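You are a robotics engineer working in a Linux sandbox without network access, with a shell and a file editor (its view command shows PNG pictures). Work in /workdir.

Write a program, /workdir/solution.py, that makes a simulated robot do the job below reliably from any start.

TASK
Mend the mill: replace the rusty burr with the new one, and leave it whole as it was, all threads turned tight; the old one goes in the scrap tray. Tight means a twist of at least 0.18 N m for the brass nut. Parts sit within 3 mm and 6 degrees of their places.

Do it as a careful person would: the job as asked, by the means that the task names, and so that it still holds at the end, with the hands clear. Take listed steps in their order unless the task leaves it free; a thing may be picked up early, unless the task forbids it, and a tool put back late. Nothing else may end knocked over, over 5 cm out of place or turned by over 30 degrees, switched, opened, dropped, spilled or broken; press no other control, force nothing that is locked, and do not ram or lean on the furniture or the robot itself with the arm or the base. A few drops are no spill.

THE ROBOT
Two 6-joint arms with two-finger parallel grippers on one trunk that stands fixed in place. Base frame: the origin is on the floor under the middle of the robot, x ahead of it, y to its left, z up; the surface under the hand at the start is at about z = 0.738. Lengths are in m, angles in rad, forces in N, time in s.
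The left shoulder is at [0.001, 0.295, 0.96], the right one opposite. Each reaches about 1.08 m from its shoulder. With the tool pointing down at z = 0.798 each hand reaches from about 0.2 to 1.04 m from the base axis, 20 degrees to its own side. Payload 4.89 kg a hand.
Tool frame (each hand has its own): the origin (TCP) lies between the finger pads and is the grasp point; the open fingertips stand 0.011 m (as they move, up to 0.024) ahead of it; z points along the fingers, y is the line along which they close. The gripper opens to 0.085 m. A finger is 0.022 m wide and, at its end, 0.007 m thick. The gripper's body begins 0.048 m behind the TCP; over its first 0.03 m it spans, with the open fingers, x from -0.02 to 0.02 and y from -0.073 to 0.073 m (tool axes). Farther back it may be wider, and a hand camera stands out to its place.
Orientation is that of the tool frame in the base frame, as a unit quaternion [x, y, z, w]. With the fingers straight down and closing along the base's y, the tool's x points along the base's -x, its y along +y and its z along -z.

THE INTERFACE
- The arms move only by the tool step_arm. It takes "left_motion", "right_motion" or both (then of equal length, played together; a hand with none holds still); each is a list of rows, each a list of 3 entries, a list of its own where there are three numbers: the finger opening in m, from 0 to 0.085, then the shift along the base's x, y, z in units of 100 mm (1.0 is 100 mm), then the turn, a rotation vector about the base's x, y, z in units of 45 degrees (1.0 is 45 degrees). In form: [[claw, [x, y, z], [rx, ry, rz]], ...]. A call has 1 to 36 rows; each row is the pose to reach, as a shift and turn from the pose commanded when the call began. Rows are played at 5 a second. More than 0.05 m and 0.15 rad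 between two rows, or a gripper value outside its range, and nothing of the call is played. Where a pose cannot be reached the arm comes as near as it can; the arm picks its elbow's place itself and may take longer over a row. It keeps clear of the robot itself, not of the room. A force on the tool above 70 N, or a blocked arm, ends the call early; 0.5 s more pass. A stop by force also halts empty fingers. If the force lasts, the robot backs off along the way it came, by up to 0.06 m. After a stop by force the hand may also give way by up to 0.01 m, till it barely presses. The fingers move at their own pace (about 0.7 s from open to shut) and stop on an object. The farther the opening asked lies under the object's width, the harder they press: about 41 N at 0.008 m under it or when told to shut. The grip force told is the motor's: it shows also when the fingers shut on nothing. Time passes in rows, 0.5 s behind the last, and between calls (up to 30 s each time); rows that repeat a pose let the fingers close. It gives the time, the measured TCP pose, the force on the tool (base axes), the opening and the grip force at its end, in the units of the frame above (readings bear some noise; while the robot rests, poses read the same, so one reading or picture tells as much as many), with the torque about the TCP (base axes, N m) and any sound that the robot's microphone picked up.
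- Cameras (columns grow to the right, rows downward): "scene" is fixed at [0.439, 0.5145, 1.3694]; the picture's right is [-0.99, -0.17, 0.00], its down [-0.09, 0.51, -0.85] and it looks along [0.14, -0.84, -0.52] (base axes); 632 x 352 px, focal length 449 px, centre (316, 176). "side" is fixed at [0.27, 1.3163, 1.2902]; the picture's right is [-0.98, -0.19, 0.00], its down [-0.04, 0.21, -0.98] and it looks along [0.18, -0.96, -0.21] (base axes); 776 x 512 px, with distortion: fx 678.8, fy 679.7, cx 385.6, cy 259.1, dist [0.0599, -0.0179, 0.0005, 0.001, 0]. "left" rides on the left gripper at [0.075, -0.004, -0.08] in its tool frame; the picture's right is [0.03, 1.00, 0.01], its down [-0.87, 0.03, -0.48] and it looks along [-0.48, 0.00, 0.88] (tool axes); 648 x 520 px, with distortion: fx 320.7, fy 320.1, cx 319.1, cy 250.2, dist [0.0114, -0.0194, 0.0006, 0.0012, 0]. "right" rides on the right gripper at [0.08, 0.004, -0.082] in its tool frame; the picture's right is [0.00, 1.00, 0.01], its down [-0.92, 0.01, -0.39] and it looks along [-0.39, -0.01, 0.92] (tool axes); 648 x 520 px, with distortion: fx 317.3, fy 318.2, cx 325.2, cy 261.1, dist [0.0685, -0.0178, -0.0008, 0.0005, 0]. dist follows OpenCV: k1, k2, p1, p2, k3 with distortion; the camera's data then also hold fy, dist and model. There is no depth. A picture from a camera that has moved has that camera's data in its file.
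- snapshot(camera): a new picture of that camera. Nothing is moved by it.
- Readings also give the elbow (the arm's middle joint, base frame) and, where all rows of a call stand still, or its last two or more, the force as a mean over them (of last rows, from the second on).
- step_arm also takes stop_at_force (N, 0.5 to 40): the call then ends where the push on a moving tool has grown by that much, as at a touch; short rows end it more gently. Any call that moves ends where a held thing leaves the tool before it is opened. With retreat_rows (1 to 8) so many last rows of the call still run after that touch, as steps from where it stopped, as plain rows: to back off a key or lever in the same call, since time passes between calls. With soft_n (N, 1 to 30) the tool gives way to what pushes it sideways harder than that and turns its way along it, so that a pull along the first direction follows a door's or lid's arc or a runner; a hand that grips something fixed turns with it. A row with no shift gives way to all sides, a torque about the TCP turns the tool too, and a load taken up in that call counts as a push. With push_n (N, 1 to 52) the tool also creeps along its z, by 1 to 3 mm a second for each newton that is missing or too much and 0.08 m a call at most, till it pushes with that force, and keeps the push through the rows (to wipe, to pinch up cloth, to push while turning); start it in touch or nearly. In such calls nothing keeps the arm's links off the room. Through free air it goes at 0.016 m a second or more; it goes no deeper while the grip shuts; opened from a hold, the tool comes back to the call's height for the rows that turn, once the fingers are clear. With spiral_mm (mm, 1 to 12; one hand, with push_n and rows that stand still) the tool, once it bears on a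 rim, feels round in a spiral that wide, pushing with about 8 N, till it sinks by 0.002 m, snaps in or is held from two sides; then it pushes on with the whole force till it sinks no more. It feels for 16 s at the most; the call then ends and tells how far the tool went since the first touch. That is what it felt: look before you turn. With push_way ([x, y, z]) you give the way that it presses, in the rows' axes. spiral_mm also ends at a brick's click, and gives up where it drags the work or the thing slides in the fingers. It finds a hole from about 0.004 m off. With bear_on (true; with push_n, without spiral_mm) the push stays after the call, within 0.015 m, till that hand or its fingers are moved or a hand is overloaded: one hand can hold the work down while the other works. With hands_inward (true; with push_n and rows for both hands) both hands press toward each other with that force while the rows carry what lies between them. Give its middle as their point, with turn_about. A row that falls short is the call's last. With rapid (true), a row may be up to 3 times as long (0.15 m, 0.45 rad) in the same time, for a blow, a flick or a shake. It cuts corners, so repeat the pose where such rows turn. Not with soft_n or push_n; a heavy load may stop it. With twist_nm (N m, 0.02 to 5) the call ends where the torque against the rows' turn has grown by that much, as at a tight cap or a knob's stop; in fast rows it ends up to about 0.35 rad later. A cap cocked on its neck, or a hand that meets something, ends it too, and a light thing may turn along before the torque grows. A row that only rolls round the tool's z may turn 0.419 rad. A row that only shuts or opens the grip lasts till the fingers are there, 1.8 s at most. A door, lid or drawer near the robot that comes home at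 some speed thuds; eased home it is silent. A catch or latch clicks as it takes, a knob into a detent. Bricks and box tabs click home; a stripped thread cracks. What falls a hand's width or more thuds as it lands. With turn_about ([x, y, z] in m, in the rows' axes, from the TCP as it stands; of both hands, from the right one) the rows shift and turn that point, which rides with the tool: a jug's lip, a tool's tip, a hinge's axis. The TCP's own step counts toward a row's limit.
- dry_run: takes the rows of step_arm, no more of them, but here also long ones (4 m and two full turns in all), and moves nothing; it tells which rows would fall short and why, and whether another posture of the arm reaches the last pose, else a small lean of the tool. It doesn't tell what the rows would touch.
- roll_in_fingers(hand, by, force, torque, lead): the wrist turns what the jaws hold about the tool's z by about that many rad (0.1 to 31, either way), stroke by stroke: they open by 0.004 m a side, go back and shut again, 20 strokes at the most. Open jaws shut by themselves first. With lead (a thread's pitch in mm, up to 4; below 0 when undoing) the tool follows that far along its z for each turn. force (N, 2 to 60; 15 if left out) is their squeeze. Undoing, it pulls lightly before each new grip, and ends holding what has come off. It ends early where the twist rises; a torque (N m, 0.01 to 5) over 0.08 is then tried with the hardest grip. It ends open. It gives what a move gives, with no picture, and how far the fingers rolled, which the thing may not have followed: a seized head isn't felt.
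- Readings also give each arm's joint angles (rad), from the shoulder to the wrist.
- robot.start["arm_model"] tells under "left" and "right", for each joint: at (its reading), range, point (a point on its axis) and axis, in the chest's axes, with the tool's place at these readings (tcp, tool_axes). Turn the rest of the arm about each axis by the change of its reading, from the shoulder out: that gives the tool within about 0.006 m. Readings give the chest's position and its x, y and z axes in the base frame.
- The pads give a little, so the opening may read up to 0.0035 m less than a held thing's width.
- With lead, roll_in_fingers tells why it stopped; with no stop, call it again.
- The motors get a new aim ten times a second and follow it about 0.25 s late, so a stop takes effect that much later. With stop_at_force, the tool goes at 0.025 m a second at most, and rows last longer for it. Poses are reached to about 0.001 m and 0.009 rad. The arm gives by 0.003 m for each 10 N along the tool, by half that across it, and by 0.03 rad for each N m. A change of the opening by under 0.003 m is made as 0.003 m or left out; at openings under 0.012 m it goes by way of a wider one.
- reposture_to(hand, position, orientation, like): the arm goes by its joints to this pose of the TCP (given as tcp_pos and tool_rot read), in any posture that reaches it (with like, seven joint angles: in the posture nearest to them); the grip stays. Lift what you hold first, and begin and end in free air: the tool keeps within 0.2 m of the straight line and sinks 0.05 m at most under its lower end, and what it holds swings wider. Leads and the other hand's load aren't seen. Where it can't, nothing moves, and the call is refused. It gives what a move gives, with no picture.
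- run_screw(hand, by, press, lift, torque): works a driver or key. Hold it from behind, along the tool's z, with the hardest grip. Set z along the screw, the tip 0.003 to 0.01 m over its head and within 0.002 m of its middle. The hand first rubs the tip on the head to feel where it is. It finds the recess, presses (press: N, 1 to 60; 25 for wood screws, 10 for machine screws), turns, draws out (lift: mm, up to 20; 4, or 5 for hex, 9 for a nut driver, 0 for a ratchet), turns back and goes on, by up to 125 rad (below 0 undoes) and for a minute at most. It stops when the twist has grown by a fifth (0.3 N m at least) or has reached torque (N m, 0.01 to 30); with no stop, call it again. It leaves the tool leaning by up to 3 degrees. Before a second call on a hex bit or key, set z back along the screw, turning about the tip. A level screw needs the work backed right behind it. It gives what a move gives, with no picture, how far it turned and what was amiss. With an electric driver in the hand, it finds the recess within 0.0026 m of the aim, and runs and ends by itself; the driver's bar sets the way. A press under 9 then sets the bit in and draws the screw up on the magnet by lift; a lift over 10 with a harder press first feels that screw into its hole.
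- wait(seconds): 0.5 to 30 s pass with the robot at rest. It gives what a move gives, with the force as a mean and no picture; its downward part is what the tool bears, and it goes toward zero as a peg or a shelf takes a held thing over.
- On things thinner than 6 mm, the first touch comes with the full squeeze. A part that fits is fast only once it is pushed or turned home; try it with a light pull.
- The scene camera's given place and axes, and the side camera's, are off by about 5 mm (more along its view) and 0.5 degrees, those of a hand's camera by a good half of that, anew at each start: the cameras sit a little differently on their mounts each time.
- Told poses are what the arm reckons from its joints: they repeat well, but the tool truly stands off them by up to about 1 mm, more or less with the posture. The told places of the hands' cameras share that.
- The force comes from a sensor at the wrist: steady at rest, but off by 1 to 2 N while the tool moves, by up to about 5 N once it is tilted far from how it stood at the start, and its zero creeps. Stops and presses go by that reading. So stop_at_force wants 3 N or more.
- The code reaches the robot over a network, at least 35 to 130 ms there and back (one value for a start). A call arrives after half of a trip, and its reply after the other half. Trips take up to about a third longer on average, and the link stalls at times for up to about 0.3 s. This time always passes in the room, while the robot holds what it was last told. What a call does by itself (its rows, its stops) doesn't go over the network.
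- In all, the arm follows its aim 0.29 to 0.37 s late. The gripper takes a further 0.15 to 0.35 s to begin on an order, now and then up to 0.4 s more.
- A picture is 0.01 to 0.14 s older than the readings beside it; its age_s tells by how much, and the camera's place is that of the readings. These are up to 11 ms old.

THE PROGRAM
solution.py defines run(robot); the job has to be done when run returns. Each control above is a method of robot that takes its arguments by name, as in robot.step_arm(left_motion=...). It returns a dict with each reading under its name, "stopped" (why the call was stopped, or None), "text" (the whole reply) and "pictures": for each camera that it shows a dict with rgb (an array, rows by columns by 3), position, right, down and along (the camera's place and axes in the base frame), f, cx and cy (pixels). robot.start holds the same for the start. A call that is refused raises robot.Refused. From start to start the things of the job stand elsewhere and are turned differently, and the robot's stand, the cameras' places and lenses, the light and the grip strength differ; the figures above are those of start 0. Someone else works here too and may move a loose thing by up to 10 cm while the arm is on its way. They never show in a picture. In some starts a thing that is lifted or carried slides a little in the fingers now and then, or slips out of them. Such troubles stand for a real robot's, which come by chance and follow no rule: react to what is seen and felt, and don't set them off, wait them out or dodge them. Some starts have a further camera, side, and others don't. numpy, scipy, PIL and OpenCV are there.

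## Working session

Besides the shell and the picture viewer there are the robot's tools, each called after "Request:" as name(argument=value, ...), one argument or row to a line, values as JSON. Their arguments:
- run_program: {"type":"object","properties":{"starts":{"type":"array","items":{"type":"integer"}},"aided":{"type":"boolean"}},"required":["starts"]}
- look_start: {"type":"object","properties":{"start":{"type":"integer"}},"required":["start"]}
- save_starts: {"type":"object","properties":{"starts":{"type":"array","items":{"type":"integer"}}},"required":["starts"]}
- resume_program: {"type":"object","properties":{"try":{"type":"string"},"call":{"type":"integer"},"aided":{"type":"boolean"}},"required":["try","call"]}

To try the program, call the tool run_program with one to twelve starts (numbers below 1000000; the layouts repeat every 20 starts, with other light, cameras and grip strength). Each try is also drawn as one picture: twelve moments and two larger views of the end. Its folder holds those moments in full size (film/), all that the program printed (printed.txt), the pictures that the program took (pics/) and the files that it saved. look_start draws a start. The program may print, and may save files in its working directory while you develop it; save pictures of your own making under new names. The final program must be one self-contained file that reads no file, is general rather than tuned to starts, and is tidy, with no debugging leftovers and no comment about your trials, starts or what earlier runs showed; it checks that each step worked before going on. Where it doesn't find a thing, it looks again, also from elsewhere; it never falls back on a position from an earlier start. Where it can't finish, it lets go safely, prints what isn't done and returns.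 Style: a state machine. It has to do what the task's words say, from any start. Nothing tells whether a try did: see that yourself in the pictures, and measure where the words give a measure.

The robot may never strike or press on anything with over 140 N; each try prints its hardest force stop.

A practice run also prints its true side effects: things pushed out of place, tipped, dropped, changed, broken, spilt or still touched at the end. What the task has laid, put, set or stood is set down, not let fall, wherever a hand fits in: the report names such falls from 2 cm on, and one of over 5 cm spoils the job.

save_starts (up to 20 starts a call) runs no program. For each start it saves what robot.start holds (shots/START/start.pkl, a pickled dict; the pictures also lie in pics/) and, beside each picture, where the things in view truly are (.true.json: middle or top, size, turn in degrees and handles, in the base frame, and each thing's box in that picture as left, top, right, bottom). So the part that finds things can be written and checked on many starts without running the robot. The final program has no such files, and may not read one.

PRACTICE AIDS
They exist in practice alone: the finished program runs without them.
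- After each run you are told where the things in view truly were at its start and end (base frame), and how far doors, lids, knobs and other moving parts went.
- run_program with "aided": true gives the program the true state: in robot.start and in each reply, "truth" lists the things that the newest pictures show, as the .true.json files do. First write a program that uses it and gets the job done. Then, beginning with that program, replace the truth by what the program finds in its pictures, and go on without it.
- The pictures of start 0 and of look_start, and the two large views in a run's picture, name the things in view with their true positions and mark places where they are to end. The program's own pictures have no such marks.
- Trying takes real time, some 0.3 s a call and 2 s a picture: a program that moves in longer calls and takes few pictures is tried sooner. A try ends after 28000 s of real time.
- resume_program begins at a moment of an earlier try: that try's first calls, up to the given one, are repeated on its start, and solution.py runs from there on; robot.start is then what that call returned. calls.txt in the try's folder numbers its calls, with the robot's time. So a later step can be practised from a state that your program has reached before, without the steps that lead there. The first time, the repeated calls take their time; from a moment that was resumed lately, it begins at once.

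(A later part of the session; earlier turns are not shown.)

View /workdir/v/a.png

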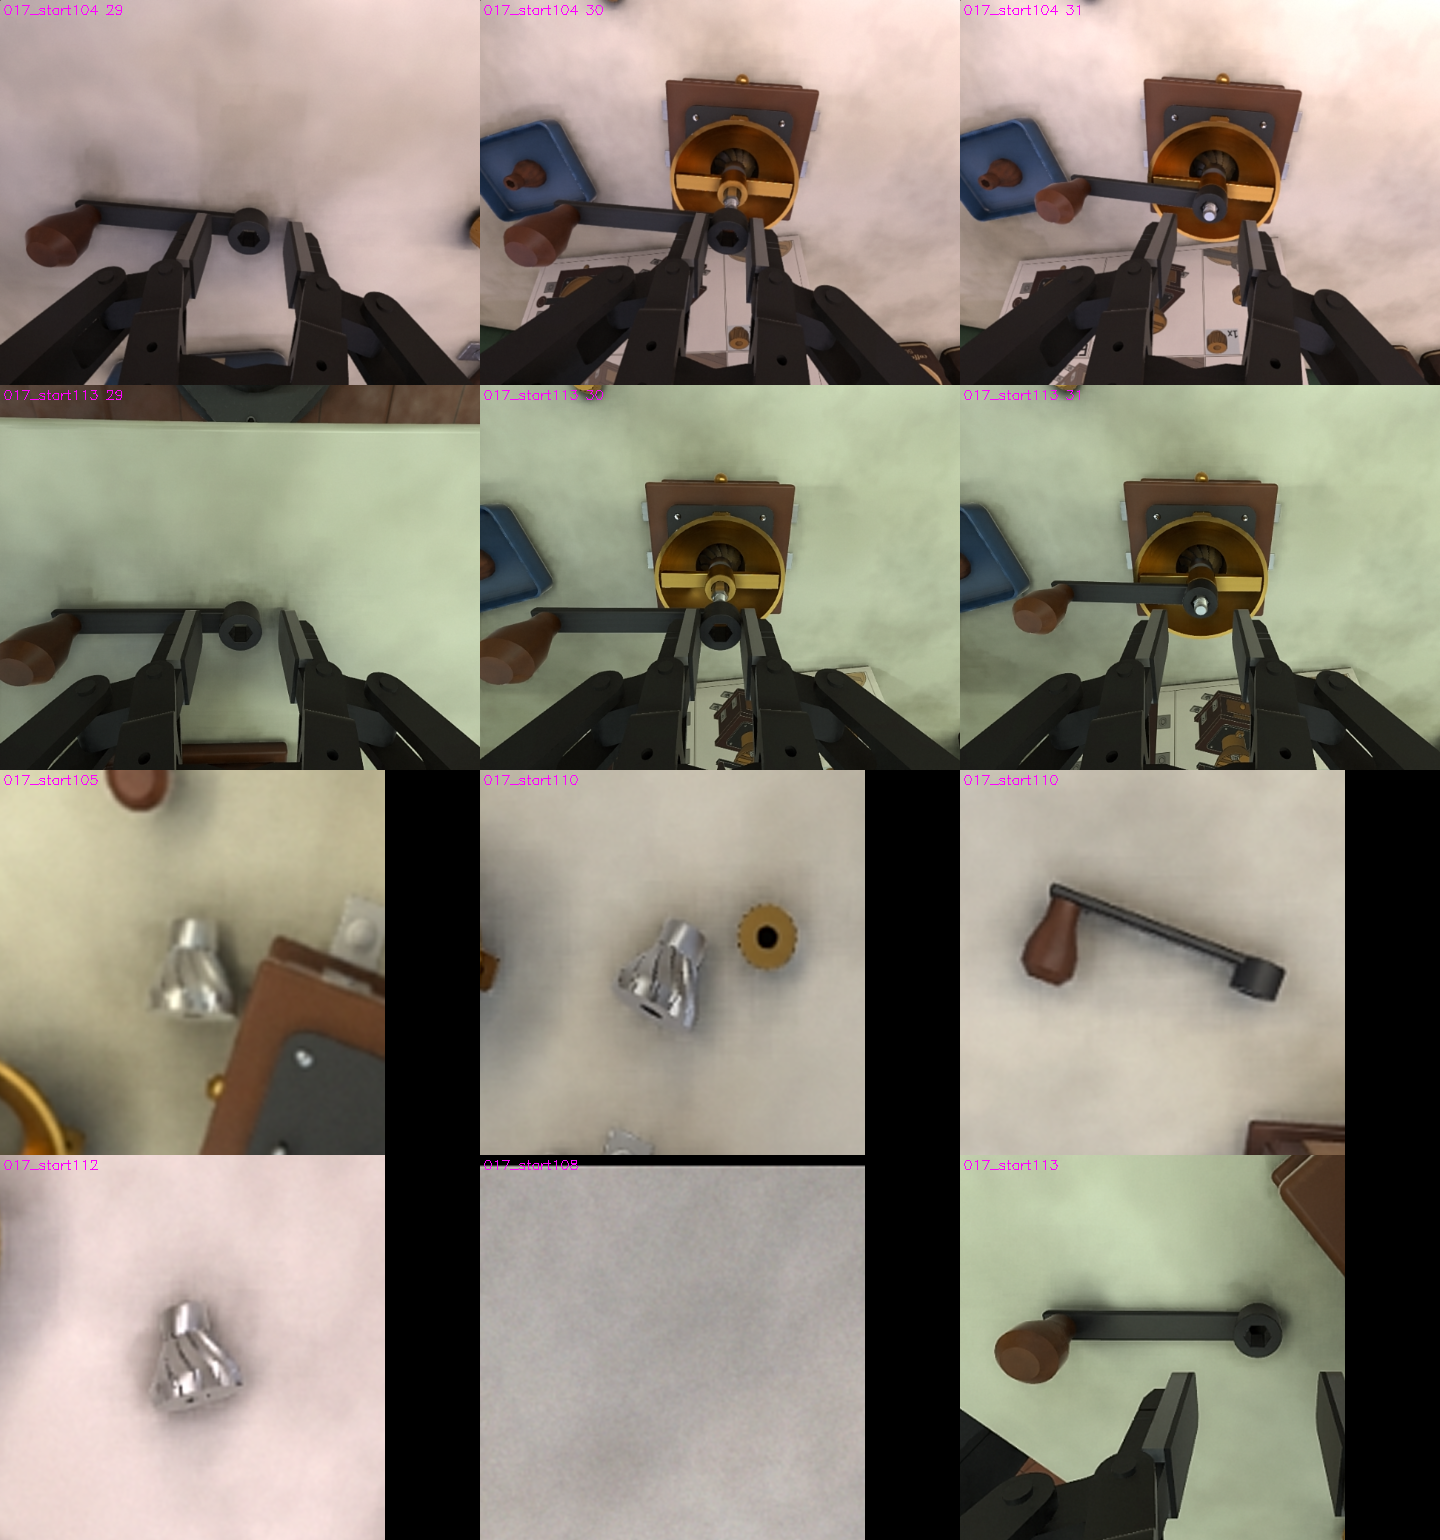

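```bash
cd /workdir && ls . dev src && wc -l src/* && cat src/a_geometry.py src/b_models.py
```

```text
.:
dev
pics
runs
shots
solution.py
src
start0
v

dev:
base.py
collect.py
common.py
e1.py
e10.py
e2.py
e3.py
e4.py
e5.py
e6.py
e7.py
e8.py
e9.py
ed.py
hand0.py
lay.py
mk.sh
mont.py
rep.py
summ.py
t1.py
t10.py
t11.py
t2.py
t3.py
t4.py
t5.py
t6.py
t7.py
t8.py
t9.py
trace.py
util.py

src:
a_geometry.py
b_models.py
c_view.py
d_find.py
e_parts.py
f_hand.py
g_job.py
  134 src/a_geometry.py
   14 src/b_models.py
  177 src/c_view.py
   69 src/d_find.py
   30 src/e_parts.py
  137 src/f_hand.py
  539 src/g_job.py
 1100 total
import itertools
from collections import Counter, namedtuple
from dataclasses import dataclass, replace
from functools import cached_property

import cv2
import numpy as np
from scipy import ndimage
from scipy.optimize import least_squares
from scipy.spatial.transform import Rotation as Rot

MM = 0.001
UP = np.array([0.0, 0.0, 1.0])


def wrap(angle, period=2 * np.pi):
    return (angle + period / 2) % period - period / 2


def at(point, z):
    return np.array([point[0], point[1], z], float)


def heading(angle):
    return np.stack([np.cos(angle), np.sin(angle), np.zeros_like(angle)], -1)


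def bearing(vector):
    return np.arctan2(vector[1], vector[0])


def apart(a, b):
    """Distance as seen from above."""
    return np.linalg.norm((np.asarray(a) - b)[..., :2], axis=-1)


def spin(angle):
    return Rot.from_rotvec(angle * UP)


# ---------------------------------------------------------------- shapes


class Shape:
    """A solid, in mm, of turned profiles (x of the axis, [(r, z), ...]) and boxes (low, high).

    Hexagons (corner radius, z) are the mouths of bores.
    """

    SPACING = 1.5

    def __init__(self, turned=(), boxes=(), hexagons=()):
        self.turned = [(np.array([x, 0.0, 0.0]), np.array(profile, float)) for x, profile in turned]
        self.boxes = np.array(boxes, float)
        self.sections = [self.section(profile) for _, profile in self.turned]
        self.creases = [self.circle(centre + z * UP, r) for centre, profile in self.turned for r, z in profile if r]
        for box in self.boxes:
            corners = np.array(list(itertools.product(*box.T)))
            self.creases += [self.line(a, b) for a, b in itertools.combinations(corners, 2) if (a != b).sum() == 1]
        for r, z in hexagons:
            corners = r * heading(np.arange(7) * np.pi / 3) + z * UP
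            self.creases += [self.line(0.85 * a + 0.15 * b, 0.15 * a + 0.85 * b, 8) for a, b in zip(corners, corners[1:])]

    @staticmethod
    def section(profile):
        """The inside of a profile as a table of quarter millimetres."""
        table = np.zeros((400, 400), np.uint8)
        cv2.fillPoly(table, [np.round(profile * 4 + (0, 4)).astype(np.int32)], 1)
        return cv2.erode(table, np.ones((3, 3), np.uint8)) > 0

    def circle(self, centre, r):
        angles = np.linspace(0, 2 * np.pi, int(np.clip(2 * np.pi * r / self.SPACING, 32, 120)), endpoint=False)
        return centre + r * heading(angles), heading(angles + np.pi / 2)

    def line(self, a, b, count=None):
        length = np.linalg.norm(b - a)
        count = count or min(int(length / self.SPACING), 40)
        share = (np.arange(count)[:, None] + 0.5) / max(count, 1)
        return a + share * (b - a), np.tile((b - a) / length, (count, 1))

    def edges(self, eye):
        """Points and tangents of the creases, and of the turned faces' limbs as seen from the eye."""
        curves = list(self.creases)
        for centre, profile in self.turned:
            for (r0, z0), (r1, z1) in zip(profile, profile[1:]):
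                if z1 > z0:
                    graze = (r0 + (r1 - r0) * (eye[2] - z0) / (z1 - z0)) / (apart(eye, centre) + 1e-6)
                    for side in (-1, 1) if abs(graze) < 1 else ():
                        out = heading(bearing(eye - centre) + side * np.arccos(graze))
                        curves.append(self.line(centre + r0 * out + z0 * UP, centre + r1 * out + z1 * UP))
        return [np.concatenate(column) for column in zip(*curves)]

    def contains(self, points):
        inside = np.zeros(points.shape[:-1], bool)
        near = ((points > self.hull.min(0)) & (points < self.hull.max(0))).all(-1)
        points, hit = points[near], inside[near]
        for (centre, _), table in zip(self.turned, self.sections):
            cell = np.clip(np.round([points[:, 2] * 4 + 4, apart(points, centre) * 4]), 0, 399).astype(int)
            hit |= table[cell[0], cell[1]]
        for low, high in self.boxes:
            hit |= ((points > low + 0.2) & (points < high - 0.2)).all(-1)
        inside[near] = hit
        return inside

    @cached_property
    def hull(self):
        return np.concatenate([points for points, _ in self.creases])


@dataclass(frozen=True, eq=False)
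class Body:
    """A shape at a pose; unit is the length in m of one of its millimetres."""

    shape: Shape
    pos: np.ndarray
    rot: Rot
    unit: float = MM

    def world(self, points):
        return self.pos + self.unit * np.asarray(points) @ self.rot.as_matrix().T

    def local(self, points):
        return (points - self.pos) @ self.rot.as_matrix() / self.unit

    def moved(self, shift=(0, 0, 0), turn=(0, 0, 0)):
        return replace(self, pos=self.pos + shift, rot=Rot.from_rotvec(turn) * self.rot)

    @property
    def yaw(self):
        return bearing(self.rot.apply([1, 0, 0]))

    @property
    def axis(self):
        return self.rot.apply(UP)


# The mill's frame lies on its black plate, with z up the shaft and x along the crank.
BOX = Shape(boxes=[((-44.9, -44.9, -4.3), (44.9, 44.9, 0)), ((-61.7, -61.7, -12.5), (61.7, 61.7, -4.3))])
SHAFT = Shape(turned=[(0, [(0, 0), (5, 0), (5, 77), (3.7, 77), (3.7, 88), (0, 88)])])
BURR = Shape(turned=[(0, [(0, 0), (18.7, 0), (18, 8), (9, 24.4), (9, 36), (0, 36)])], hexagons=[(5.5, 36)])
HOPPER = Shape(turned=[(0, [(20, 0), (25.3, 0), (25.3, 23), (45.7, 49.1), (42.9, 53), (20, 24.7)]),
                       (0, [(6.1, 46), (10.3, 46), (10.3, 66.4), (6.1, 66.4)])],
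               boxes=[((10, -5.7, 51.4), (41.4, 5.7, 52.8)), ((-41.4, -5.7, 51.4), (-10, 5.7, 52.8)),
                      ((-7.1, 25, 0), (7.1, 40, 4.5)), ((-7.1, -40, 0), (7.1, -25, 4.5))])
CRANK = Shape(turned=[(0, [(0, 0), (10.1, 0), (10.1, 13.2), (0, 13.2)]),
                      (85.3, [(0, 4.1), (6.3, 4.1), (11.3, 31.5), (6.8, 37), (0, 37)])],
              boxes=[((8, -6.3, 0), (92, 6.3, 4.1))], hexagons=[(5.8, 13.2)])
NUT = Shape(turned=[(0, [(4.2, 0), (9, 0), (9, 4.5), (11.9, 4.5), (12, 17), (4.2, 17)])])
```

```bash
cd /workdir && cat src/c_view.py src/d_find.py src/e_parts.py
```

```text
# ---------------------------------------------------------------- pictures

Outline = namedtuple("Outline", "points pixels normals")
Match = namedtuple("Match", "view points pixels normals weights")


def fingers(opening):
    """The gripper's fingers as a shape in the tool frame."""
    gap = opening / MM / 2
    halves = [((-11, gap, -14), (11, gap + 8, 24)), ((-13, gap + 3, -45), (13, gap + 20, 14)),
              ((-19, 5, -70), (19, gap + 35, -22))]
    mirrored = [((x0, -y1, z0), (x1, -y0, z1)) for (x0, y0, z0), (x1, y1, z1) in halves]
    return Shape(boxes=halves + mirrored)


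class View:
    """A picture with its camera. mount is the camera's correction (shift, turn) in its own axes."""

    def __init__(self, picture, mount=(0.0,) * 6, screens=()):
        self.picture, self.mount, self.screens = picture, mount, list(screens)
        self.axes = np.array([picture["right"], picture["down"], picture["along"]])
        rgb = np.asarray(picture["rgb"], np.float32)
        light = rgb.min(-1)
        low, high = np.percentile(light, [65, 92])
        self.colour = cv2.GaussianBlur(rgb / np.median(rgb[(light >= low) & (light <= high)], 0), (0, 0), 0.7)

    @property
    def eye(self):
        return self.picture["position"] + np.array(self.mount[:3]) @ self.axes

    def project(self, points):
        camera = self.picture
        seen = (points - self.eye) @ self.axes.T @ Rot.from_rotvec(self.mount[3:]).as_matrix()
        x, y = np.moveaxis(seen[..., :2] / np.maximum(seen[..., 2:], MM), -1, 0).clip(-2, 2)
        k1, k2, p1, p2, k3 = camera.get("dist", (0,) * 5)
        r = np.minimum(x * x + y * y, 2.5)
        radial = 1 + r * (k1 + r * (k2 + r * k3))
        u = x * radial + 2 * p1 * x * y + p2 * (r + 2 * x * x)
        v = y * radial + 2 * p2 * x * y + p1 * (r + 2 * y * y)
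        return np.stack([u * camera["f"] + camera["cx"], v * camera.get("fy", camera["f"]) + camera["cy"]], -1)

    def framed(self, pixels):
        return ((pixels > 3) & (pixels < np.array(self.colour.shape[1::-1]) - 4)).all(-1)

    def unscreened(self, points, bodies):
        """Which points have a free line of sight past the bodies and the fingers."""
        sight = self.eye - points
        sight /= np.linalg.norm(sight, axis=-1, keepdims=True)
        way = points[:, None] + sight[:, None] * np.r_[0.8:60:1.2, 60:260:4][:, None] * MM
        near = self.eye - sight[:, None] * np.arange(50, 150, 5)[:, None] * MM
        hits = [body.shape.contains(body.local(way)).any(1) for body in bodies]
        hits += [body.shape.contains(body.local(near)).any(1) for body in self.screens]
        return ~np.any(hits, 0)

    def outline(self, body, others=()):
        """The edges of a body that this picture should show."""
        points, tangents = body.shape.edges(body.local(self.eye))
        pixels = self.project(body.world(points))
        along = self.project(body.world(points + 0.1 * tangents)) - pixels
        normals = along[:, ::-1] * (1, -1) / (np.linalg.norm(along, axis=1, keepdims=True) + 1e-9)
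        shown = self.framed(pixels) & self.unscreened(body.world(points), [body, *others])
        return Outline(points[shown], pixels[shown], normals[shown])

    @cached_property
    def grain(self):
        """Edge directions as doubled angles, of length 1 at clear edges and 0 in plain areas."""
        du, dv = (cv2.Sobel(self.colour, -1, *order, scale=1 / 8) for order in ((1, 0), (0, 1)))
        doubled = np.stack([(du * du - dv * dv).mean(-1), (2 * du * dv).mean(-1)], -1)
        energy = (du * du + dv * dv).mean(-1)
        return doubled / (0.6 * energy + 0.4 * cv2.dilate(energy, np.ones((5, 5))) + 0.015 ** 2)[..., None]

    def agreement(self, pixels, normals):
        """How well the picture's edges run as an outline's do, from -1 to 1, for each row of pixels."""
        doubled = np.stack([normals[:, 0] ** 2 - normals[:, 1] ** 2, 2 * normals.prod(1)], -1)
        return (sample(self.grain, pixels) * doubled).sum(-1).mean(-1)

    def match(self, body, others=(), reach=2.0):
        """Pair each point of the outline with the picture's edge next to it."""
        points, pixels, normals = self.outline(body, others)
        offsets = np.arange(-2 * reach - 1, 2 * reach + 1.1, 0.25)
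        profile = sample(self.colour, pixels[:, None] + offsets[:, None] * normals[:, None], cv2.INTER_CUBIC)
        slope = np.linalg.norm(profile[:, 4:] - profile[:, :-4], axis=-1)
        peaks = (slope[:, 1:-1] > slope[:, :-2]) & (slope[:, 1:-1] >= slope[:, 2:])
        slope, offsets = slope[:, 1:-1] * peaks, offsets[3:-3]
        best = (slope * np.exp(-0.5 * (offsets / reach) ** 2)).argmax(1)
        strength = slope[np.arange(len(best)), best]
        return Match(self, points, pixels + offsets[best, None] * normals, normals, strength / np.hypot(strength, 0.12))


def sample(image, pixels, how=cv2.INTER_LINEAR):
    if not pixels.size:
        return np.zeros(pixels.shape[:-1] + image.shape[2:])
    return cv2.remap(image, pixels.astype(np.float32), None, how)


def misfit(match, body):
    """Weighted distances in pixels between a body's edges and the edges paired with them."""
    gaps = match.view.project(body.world(match.points)) - match.pixels
    return (gaps * match.normals).sum(1) * match.weights


def solve(residuals, start):
    return least_squares(residuals, start, loss="cauchy", f_scale=0.4, x_scale="jac", max_nfev=25).x


def score(views, body, others=()):
    """The mean agreement of the pictures with a body at its pose."""
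    outlines = [(view, view.outline(body, others)) for view in views]
    total = sum(view.agreement(seen.pixels[None], seen.normals)[0] * len(seen.points)
                for view, seen in outlines if len(seen.points))
    return total / max(sum(len(seen.points) for _, seen in outlines), 40)


def sideways(radius, step=0.6 * MM):
    line = np.arange(-round(radius / step), round(radius / step) + 1) * step
    return np.array([(x, y, 0) for x in line for y in line])


def search(views, guesses, shifts, others=()):
    """Try each guess at each shift and return the body that agrees best with the pictures."""
    best, best_total = guesses[0], -1
    for body in guesses:
        totals, count = np.zeros(len(shifts)), 0
        for view in views:
            points, _, normals = view.outline(body, others)
            if len(points):
                few = slice(None, None, len(points) // 200 + 1)
                totals += view.agreement(view.project(body.world(points[few]) + shifts[:, None]), normals[few]) * len(points)
                count += len(points)
        totals /= max(count, 40)
        if totals.max() > best_total:
            best, best_total = body.moved(shifts[totals.argmax()]), totals.max()
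    return best


SLIDE, SLIDE_AND_SPIN, UPRIGHT, ANY_WAY = np.eye(6)[:2], np.eye(6)[[0, 1, 5]], np.eye(6)[[0, 1, 2, 5]], np.eye(6)


def refine(views, body, freedoms=SLIDE_AND_SPIN, others=(), reaches=(2.5, 1.5, 1.0)):
    """Fit a body to the pictures' edges. Each freedom is a row of (shift, turn) along which it may move."""
    for reach in reaches:
        matches = [view.match(body, others, reach) for view in views]

        def residuals(amounts):
            moved = body.moved(*np.split(amounts @ freedoms, 2))
            return np.concatenate([misfit(match, moved) for match in matches] + [amounts])

        body = body.moved(*np.split(solve(residuals, np.zeros(len(freedoms))) @ freedoms, 2))
    return body


def adjust(views, build, guess, spread):
    """Fit the numbers from which build makes its bodies together with the mount that the views share."""
    mount, bodies = views[0].mount, build(guess)

    def matches(view, bodies, reach):
        return [(i, view.match(body, bodies[:i] + bodies[i + 1:], reach)) for i, body in enumerate(bodies)]

    def residuals(numbers):
        mount[:] = numbers[-6:]
        bodies = build(numbers[:-6])
        return np.concatenate([misfit(match, bodies[i]) for i, match in pairs] + [0.1 * (numbers - prior) / spreads] * 25)

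    pairs = []
    for view in views:
        shift = search([view], bodies[:1], sideways(0.02, MM), bodies[1:]).pos - bodies[0].pos
        pairs += matches(view, [body.moved(shift) for body in bodies], 2.5)
    prior, spreads = np.r_[guess, np.zeros(6)], np.r_[spread, [3 * MM] * 3, [0.005] * 3]
    numbers = solve(residuals, np.r_[guess, mount])
    for reach in (2.0, 1.4, 1.0):
        mount[:] = numbers[-6:]
        pairs = [pair for view in views for pair in matches(view, build(numbers[:-6]), reach)]
        numbers = solve(residuals, numbers)
    mount[:] = numbers[-6:]
    return numbers[:-6]


# ---------------------------------------------------------------- colours and maps


def ramp(value, low, high):
    return np.clip((value - low) / (high - low), 0, 1)


def brass(r, g, b):
    return ramp((g - b) / (r + 0.08), 0.15, 0.27) * (r > g)


def brown(r, g, b):
    return ramp((r - g) / (r + 0.08), 0.08, 0.2) * (1 - ramp((g - b) / (r + 0.08), 0.22, 0.34))


def blue(r, g, b):
    return ramp((b - r) / (b + 0.08), 0.12, 0.22) * (b > g)


def dark(r, g, b):
    return ramp(-np.log(np.maximum(r, b) + 0.05), -0.2, 1.3)


def bare(r, g, b):
    """The table top: light, colourless and smooth."""
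    light = (r + g + b) / 3
    smooth = ndimage.gaussian_gradient_magnitude(light, 1.2) < 0.018
    return smooth & (light > 0.45) & (np.ptp([r, g, b], axis=0) < 0.2 * light)


class Grid:
    """Square cells over a patch of the table."""

    def __init__(self, centre, half, cell):
        line = np.arange(-half, half, cell)
        self.cell = cell
        self.points = at(centre, 0) + np.stack(np.broadcast_arrays(line[:, None], line, 0), -1)

    def paint(self, view, tone, z):
        """A picture's tone laid out on the level plane at z, and the cells that the picture covers."""
        pixels = view.project(self.points + z * UP)
        return sample(tone(*cv2.split(view.colour)).astype(np.float32), pixels), view.framed(pixels)

    def room(self, free):
        """Each cell's distance from the nearest one that is not free."""
        return ndimage.distance_transform_edt(np.pad(free, 1))[1:-1, 1:-1] * self.cell

    def read(self, layer, points):
        cells = np.round((points - self.points[0, 0]) / self.cell).astype(int).clip(0, len(layer) - 1)
        return layer[cells[..., 0], cells[..., 1]]


def spots(views, tone, z, radius, centre, half, allowed=lambda points: True, count=6):
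    """The places at height z where the pictures show a round patch of a tone, the clearest first."""
    grid = Grid(centre, half, max(radius / 5, 1.6 * MM))
    size = radius / grid.cell
    ring = np.round(1.6 * size * heading(np.arange(12) * np.pi / 6)[:, :2]).astype(int)
    total, covering = 0, 1
    for view in views:
        layer, covered = grid.paint(view, tone, z)
        layer = cv2.GaussianBlur(layer, (0, 0), 0.25 * size)
        around = np.sort([np.roll(layer, step, (0, 1)) for step in ring], 0)[-2]
        total += np.sqrt((cv2.GaussianBlur(layer, (0, 0), 0.35 * size) - around - 0.03).clip(0, 1)) * covered
        covering += covered
    clear = cv2.GaussianBlur(total / covering, (0, 0), 0.3 * size)
    peaks = (clear == ndimage.maximum_filter(clear, int(3 * size))) & (clear > 0.02) & allowed(grid.points)
    return (grid.points[peaks] + z * UP)[np.argsort(-clear[peaks])][:count]


# ---------------------------------------------------------------- parts

# A way of lying, and the patch of colour by which it is spotted: its place on the part and its radius, in mm.
Lie = namedtuple("Lie", "tilt tone mark radius")


@dataclass(frozen=True, eq=False)
class Part:
    name: str
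    shape: Shape
    seat: float         # height of its foot over the mill's plate, mm
    grip: float         # height of the fingertips over its foot, mm
    neck: float         # its width there, mm
    period: float       # it looks the same after a turn by this angle
    guesses: int        # turns to try within one period
    grip_turns: tuple   # yaws of the tool against the part
    lies: tuple


STANDING = Rot.identity()
ANY_TURN = tuple(np.arange(24) * np.pi / 12)
NEW = Part("new burr", BURR, 0, 25.5, 18.7, np.pi / 3, 4, ANY_TURN, (Lie(STANDING, dark, (0, 0, 36), 5),))
RUSTY = replace(NEW, name="rusty burr", lies=(Lie(STANDING, brown, (0, 0, 15), 18),))
BOWL = Part("hopper", HOPPER, 0, 48, 20.7, np.pi, 36, (0, np.pi), (Lie(STANDING, brass, (0, 0, 46), 45),))
HANDLE = Part("crank", CRANK, 66.6, 5.8, 20.7, 2 * np.pi, 120, (np.pi / 2, -np.pi / 2),
              (Lie(STANDING, brown, (85.3, 0, 28), 11),))
CAP = Part("brass nut", NUT, 79.8, 3.5, 24.6, 0.01, 1, ANY_TURN, (Lie(STANDING, brass, (0, 0, 12), 13),))
WORN, MENDED = [RUSTY, BOWL, HANDLE, CAP], [NEW, BOWL, HANDLE, CAP]
```

```bash
cd /workdir && cat src/f_hand.py
```

```text
# ---------------------------------------------------------------- hands


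class Trouble(Exception):
    """A step did not go as it should."""


TIP = 0.024  # from the TCP to the ends of nearly shut fingers
DOWN = Rot.from_quat([0, 1, 0, 0])


def attitude(yaw, pitch=0.0):
    """At yaw 0 the camera is on the robot's side; pitch leans the wrist away from the camera."""
    return Rot.from_euler("ZY", [yaw, pitch]) * DOWN


class Hand:
    """One arm, moved by poses in the base frame."""

    SPAN, SIDE_STEP, WRIST_STEP, TOOL_LENGTH = 0.805, 0.133, 0.1, 0.242
    SWING = 2.6  # how far the wrist is rolled to either side of its middle

    def __init__(self, robot, side):
        self.robot, self.side = robot, side
        self.outward = 1 if side == "left" else -1
        self.base = np.add(robot.start["chest position"], robot.start["arm_model"][side]["point"][0])
        self.home = self.base + (0.27, 0.1 * self.outward, 0.07)
        self.mount = np.zeros(6)
        self.yaw = self.pitch = 0.0
        self.held_width = None
        self.read(robot.start)
        self.take_as_commanded()
        self.claw = min(self.width, 0.085)

    def read(self, reply):
        self.pos = np.array(reply[self.side + "_tcp_pos"])
        self.rot = Rot.from_quat(reply[self.side + "_tool_rot"])
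        self.twist = reply[self.side + "_wrist_torque"][2]
        self.width = reply[self.side + "_gripper_width"]

    def take_as_commanded(self):
        self.aim, self.aim_rot = self.pos, self.rot
        self.yaw += wrap(bearing(self.rot.apply([0, 1, 0])) - np.pi / 2 - self.yaw)

    def look(self):
        picture = self.robot.snapshot(camera=self.side)["pictures"][self.side]
        return View(picture, self.mount, [Body(fingers(self.width), self.pos, self.rot)])

    def reaches(self, points):
        """Whether the hand gets to these points, pointing down and clear of the other hand at its home."""
        distance = apart(points, self.base)
        out = np.sqrt(np.maximum(distance ** 2 - self.SIDE_STEP ** 2, 0)) - self.WRIST_STEP
        span = np.hypot(out, points[..., 2] + self.TOOL_LENGTH - self.base[2])
        return (distance > 0.27) & (span < self.SPAN) & (apart(points, self.home * (1, -1, 1)) > 0.24)

    def within_reach(self, point):
        """The point, or the first one on the way from there to the hand's home that it can reach."""
        way = np.linspace(point, at(self.home, point[2]), 100)
        return way[self.reaches(way).argmax()]

    def middle_yaw(self, point):
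        """The tool's yaw over a point with the wrist in the middle of its range."""
        return bearing(point - self.base) + self.outward * np.arcsin(self.SIDE_STEP / max(apart(point, self.base), 0.2))

    def wound(self, yaw, point, period=2 * np.pi):
        middle = self.middle_yaw(point)
        return middle + wrap(yaw - middle, period)

    def play(self, poses, **options):
        """One call of rows; true if it was ended by the force or twist that the options name."""
        rows = [[self.claw, ((pos - self.aim) * 10).tolist(), ((rot * self.aim_rot.inv()).as_rotvec() * 4 / np.pi).tolist()]
                for pos, rot in poses]
        reply = self.robot.step_arm(**{self.side + "_motion": rows}, **options)
        self.read(reply)
        self.aim, self.aim_rot = poses[-1]
        stop, pushing = reply["stopped"] or "", "push_n" in options
        astray = np.linalg.norm(self.pos - self.aim) > 0.01 or (self.rot * self.aim_rot.inv()).magnitude() > 0.08
        if stop or astray or pushing:
            self.take_as_commanded()
        if self.held_width and ("left the tool" in stop or self.width < self.held_width - 6 * MM):
            self.held_width = None
            raise Trouble("it slipped out of the fingers")
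        if (stop and not options) or (astray and not stop and not pushing):
            raise Trouble(stop or "the arm fell short")
        return bool(stop)

    def move(self, pos=None, yaw=None, pitch=None, claw=None, step=0.04, turn=0.13, hold=0, **options):
        """Go straight to a pose in rows of the given step and turn; true if stopped on the way."""
        self.claw = self.claw if claw is None else claw
        start = np.r_[self.aim, self.yaw, self.pitch]
        end = np.r_[self.aim if pos is None else pos, self.yaw if yaw is None else yaw, self.pitch if pitch is None else pitch]
        shift, swing = np.linalg.norm((end - start)[:3]), np.linalg.norm((end - start)[3:])
        count = int(np.ceil(max(shift / step, swing / turn, 1)))
        path = [*np.linspace(start, end, count + 1)[1:], *[end] * hold]
        per_call = int(min(36, 3 * count / (swing + 1e-6)))
        for first in range(0, len(path), per_call):
            stretch = path[first:first + per_call]
            if self.play([(pose[:3], attitude(*pose[3:])) for pose in stretch], **options):
                return True
            self.yaw, self.pitch = stretch[-1][3:]
        return False

    def fly(self, *pose, **how):
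        """Move through free air, where the reading at the end shows what the arm takes as commanded."""
        self.move(*pose, hold=2, **how)
        self.aim = (self.aim + self.pos) / 2
        self.aim_rot = Rot.concatenate([self.aim_rot, self.rot]).mean()

    def travel(self, point, yaw, pitch=0.0, claw=None):
        """Rise to the point's height first, then go over to it."""
        if self.aim[2] < point[2] - 3 * MM:
            self.move(at(self.aim, point[2]), step=0.025)
        self.fly(point, yaw, pitch, claw=claw)

    def feel(self, point, force=6, step=0.002):
        """Move gently toward a point until something bears twice at the same place; true if it does."""
        last = None
        while self.move(point, step=step, stop_at_force=force):
            if last is not None and np.linalg.norm(point - self.pos) > np.linalg.norm(point - last) - 0.7 * MM:
                return True
            last = self.pos
        return False

    def spiral(self):
        self.play([(self.aim, self.aim_rot)] * 3, push_n=6, spiral_mm=2)

    def grip(self, width, slack=2.5 * MM):
        self.move(claw=width - 12 * MM, hold=3)
        if abs(self.width - width) > slack:
            raise Trouble("the fingers did not close on it")
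        self.held_width = self.width

    def release(self, by=16 * MM):
        self.held_width = None
        self.move(claw=min(self.width + by, 0.085), hold=2)
```

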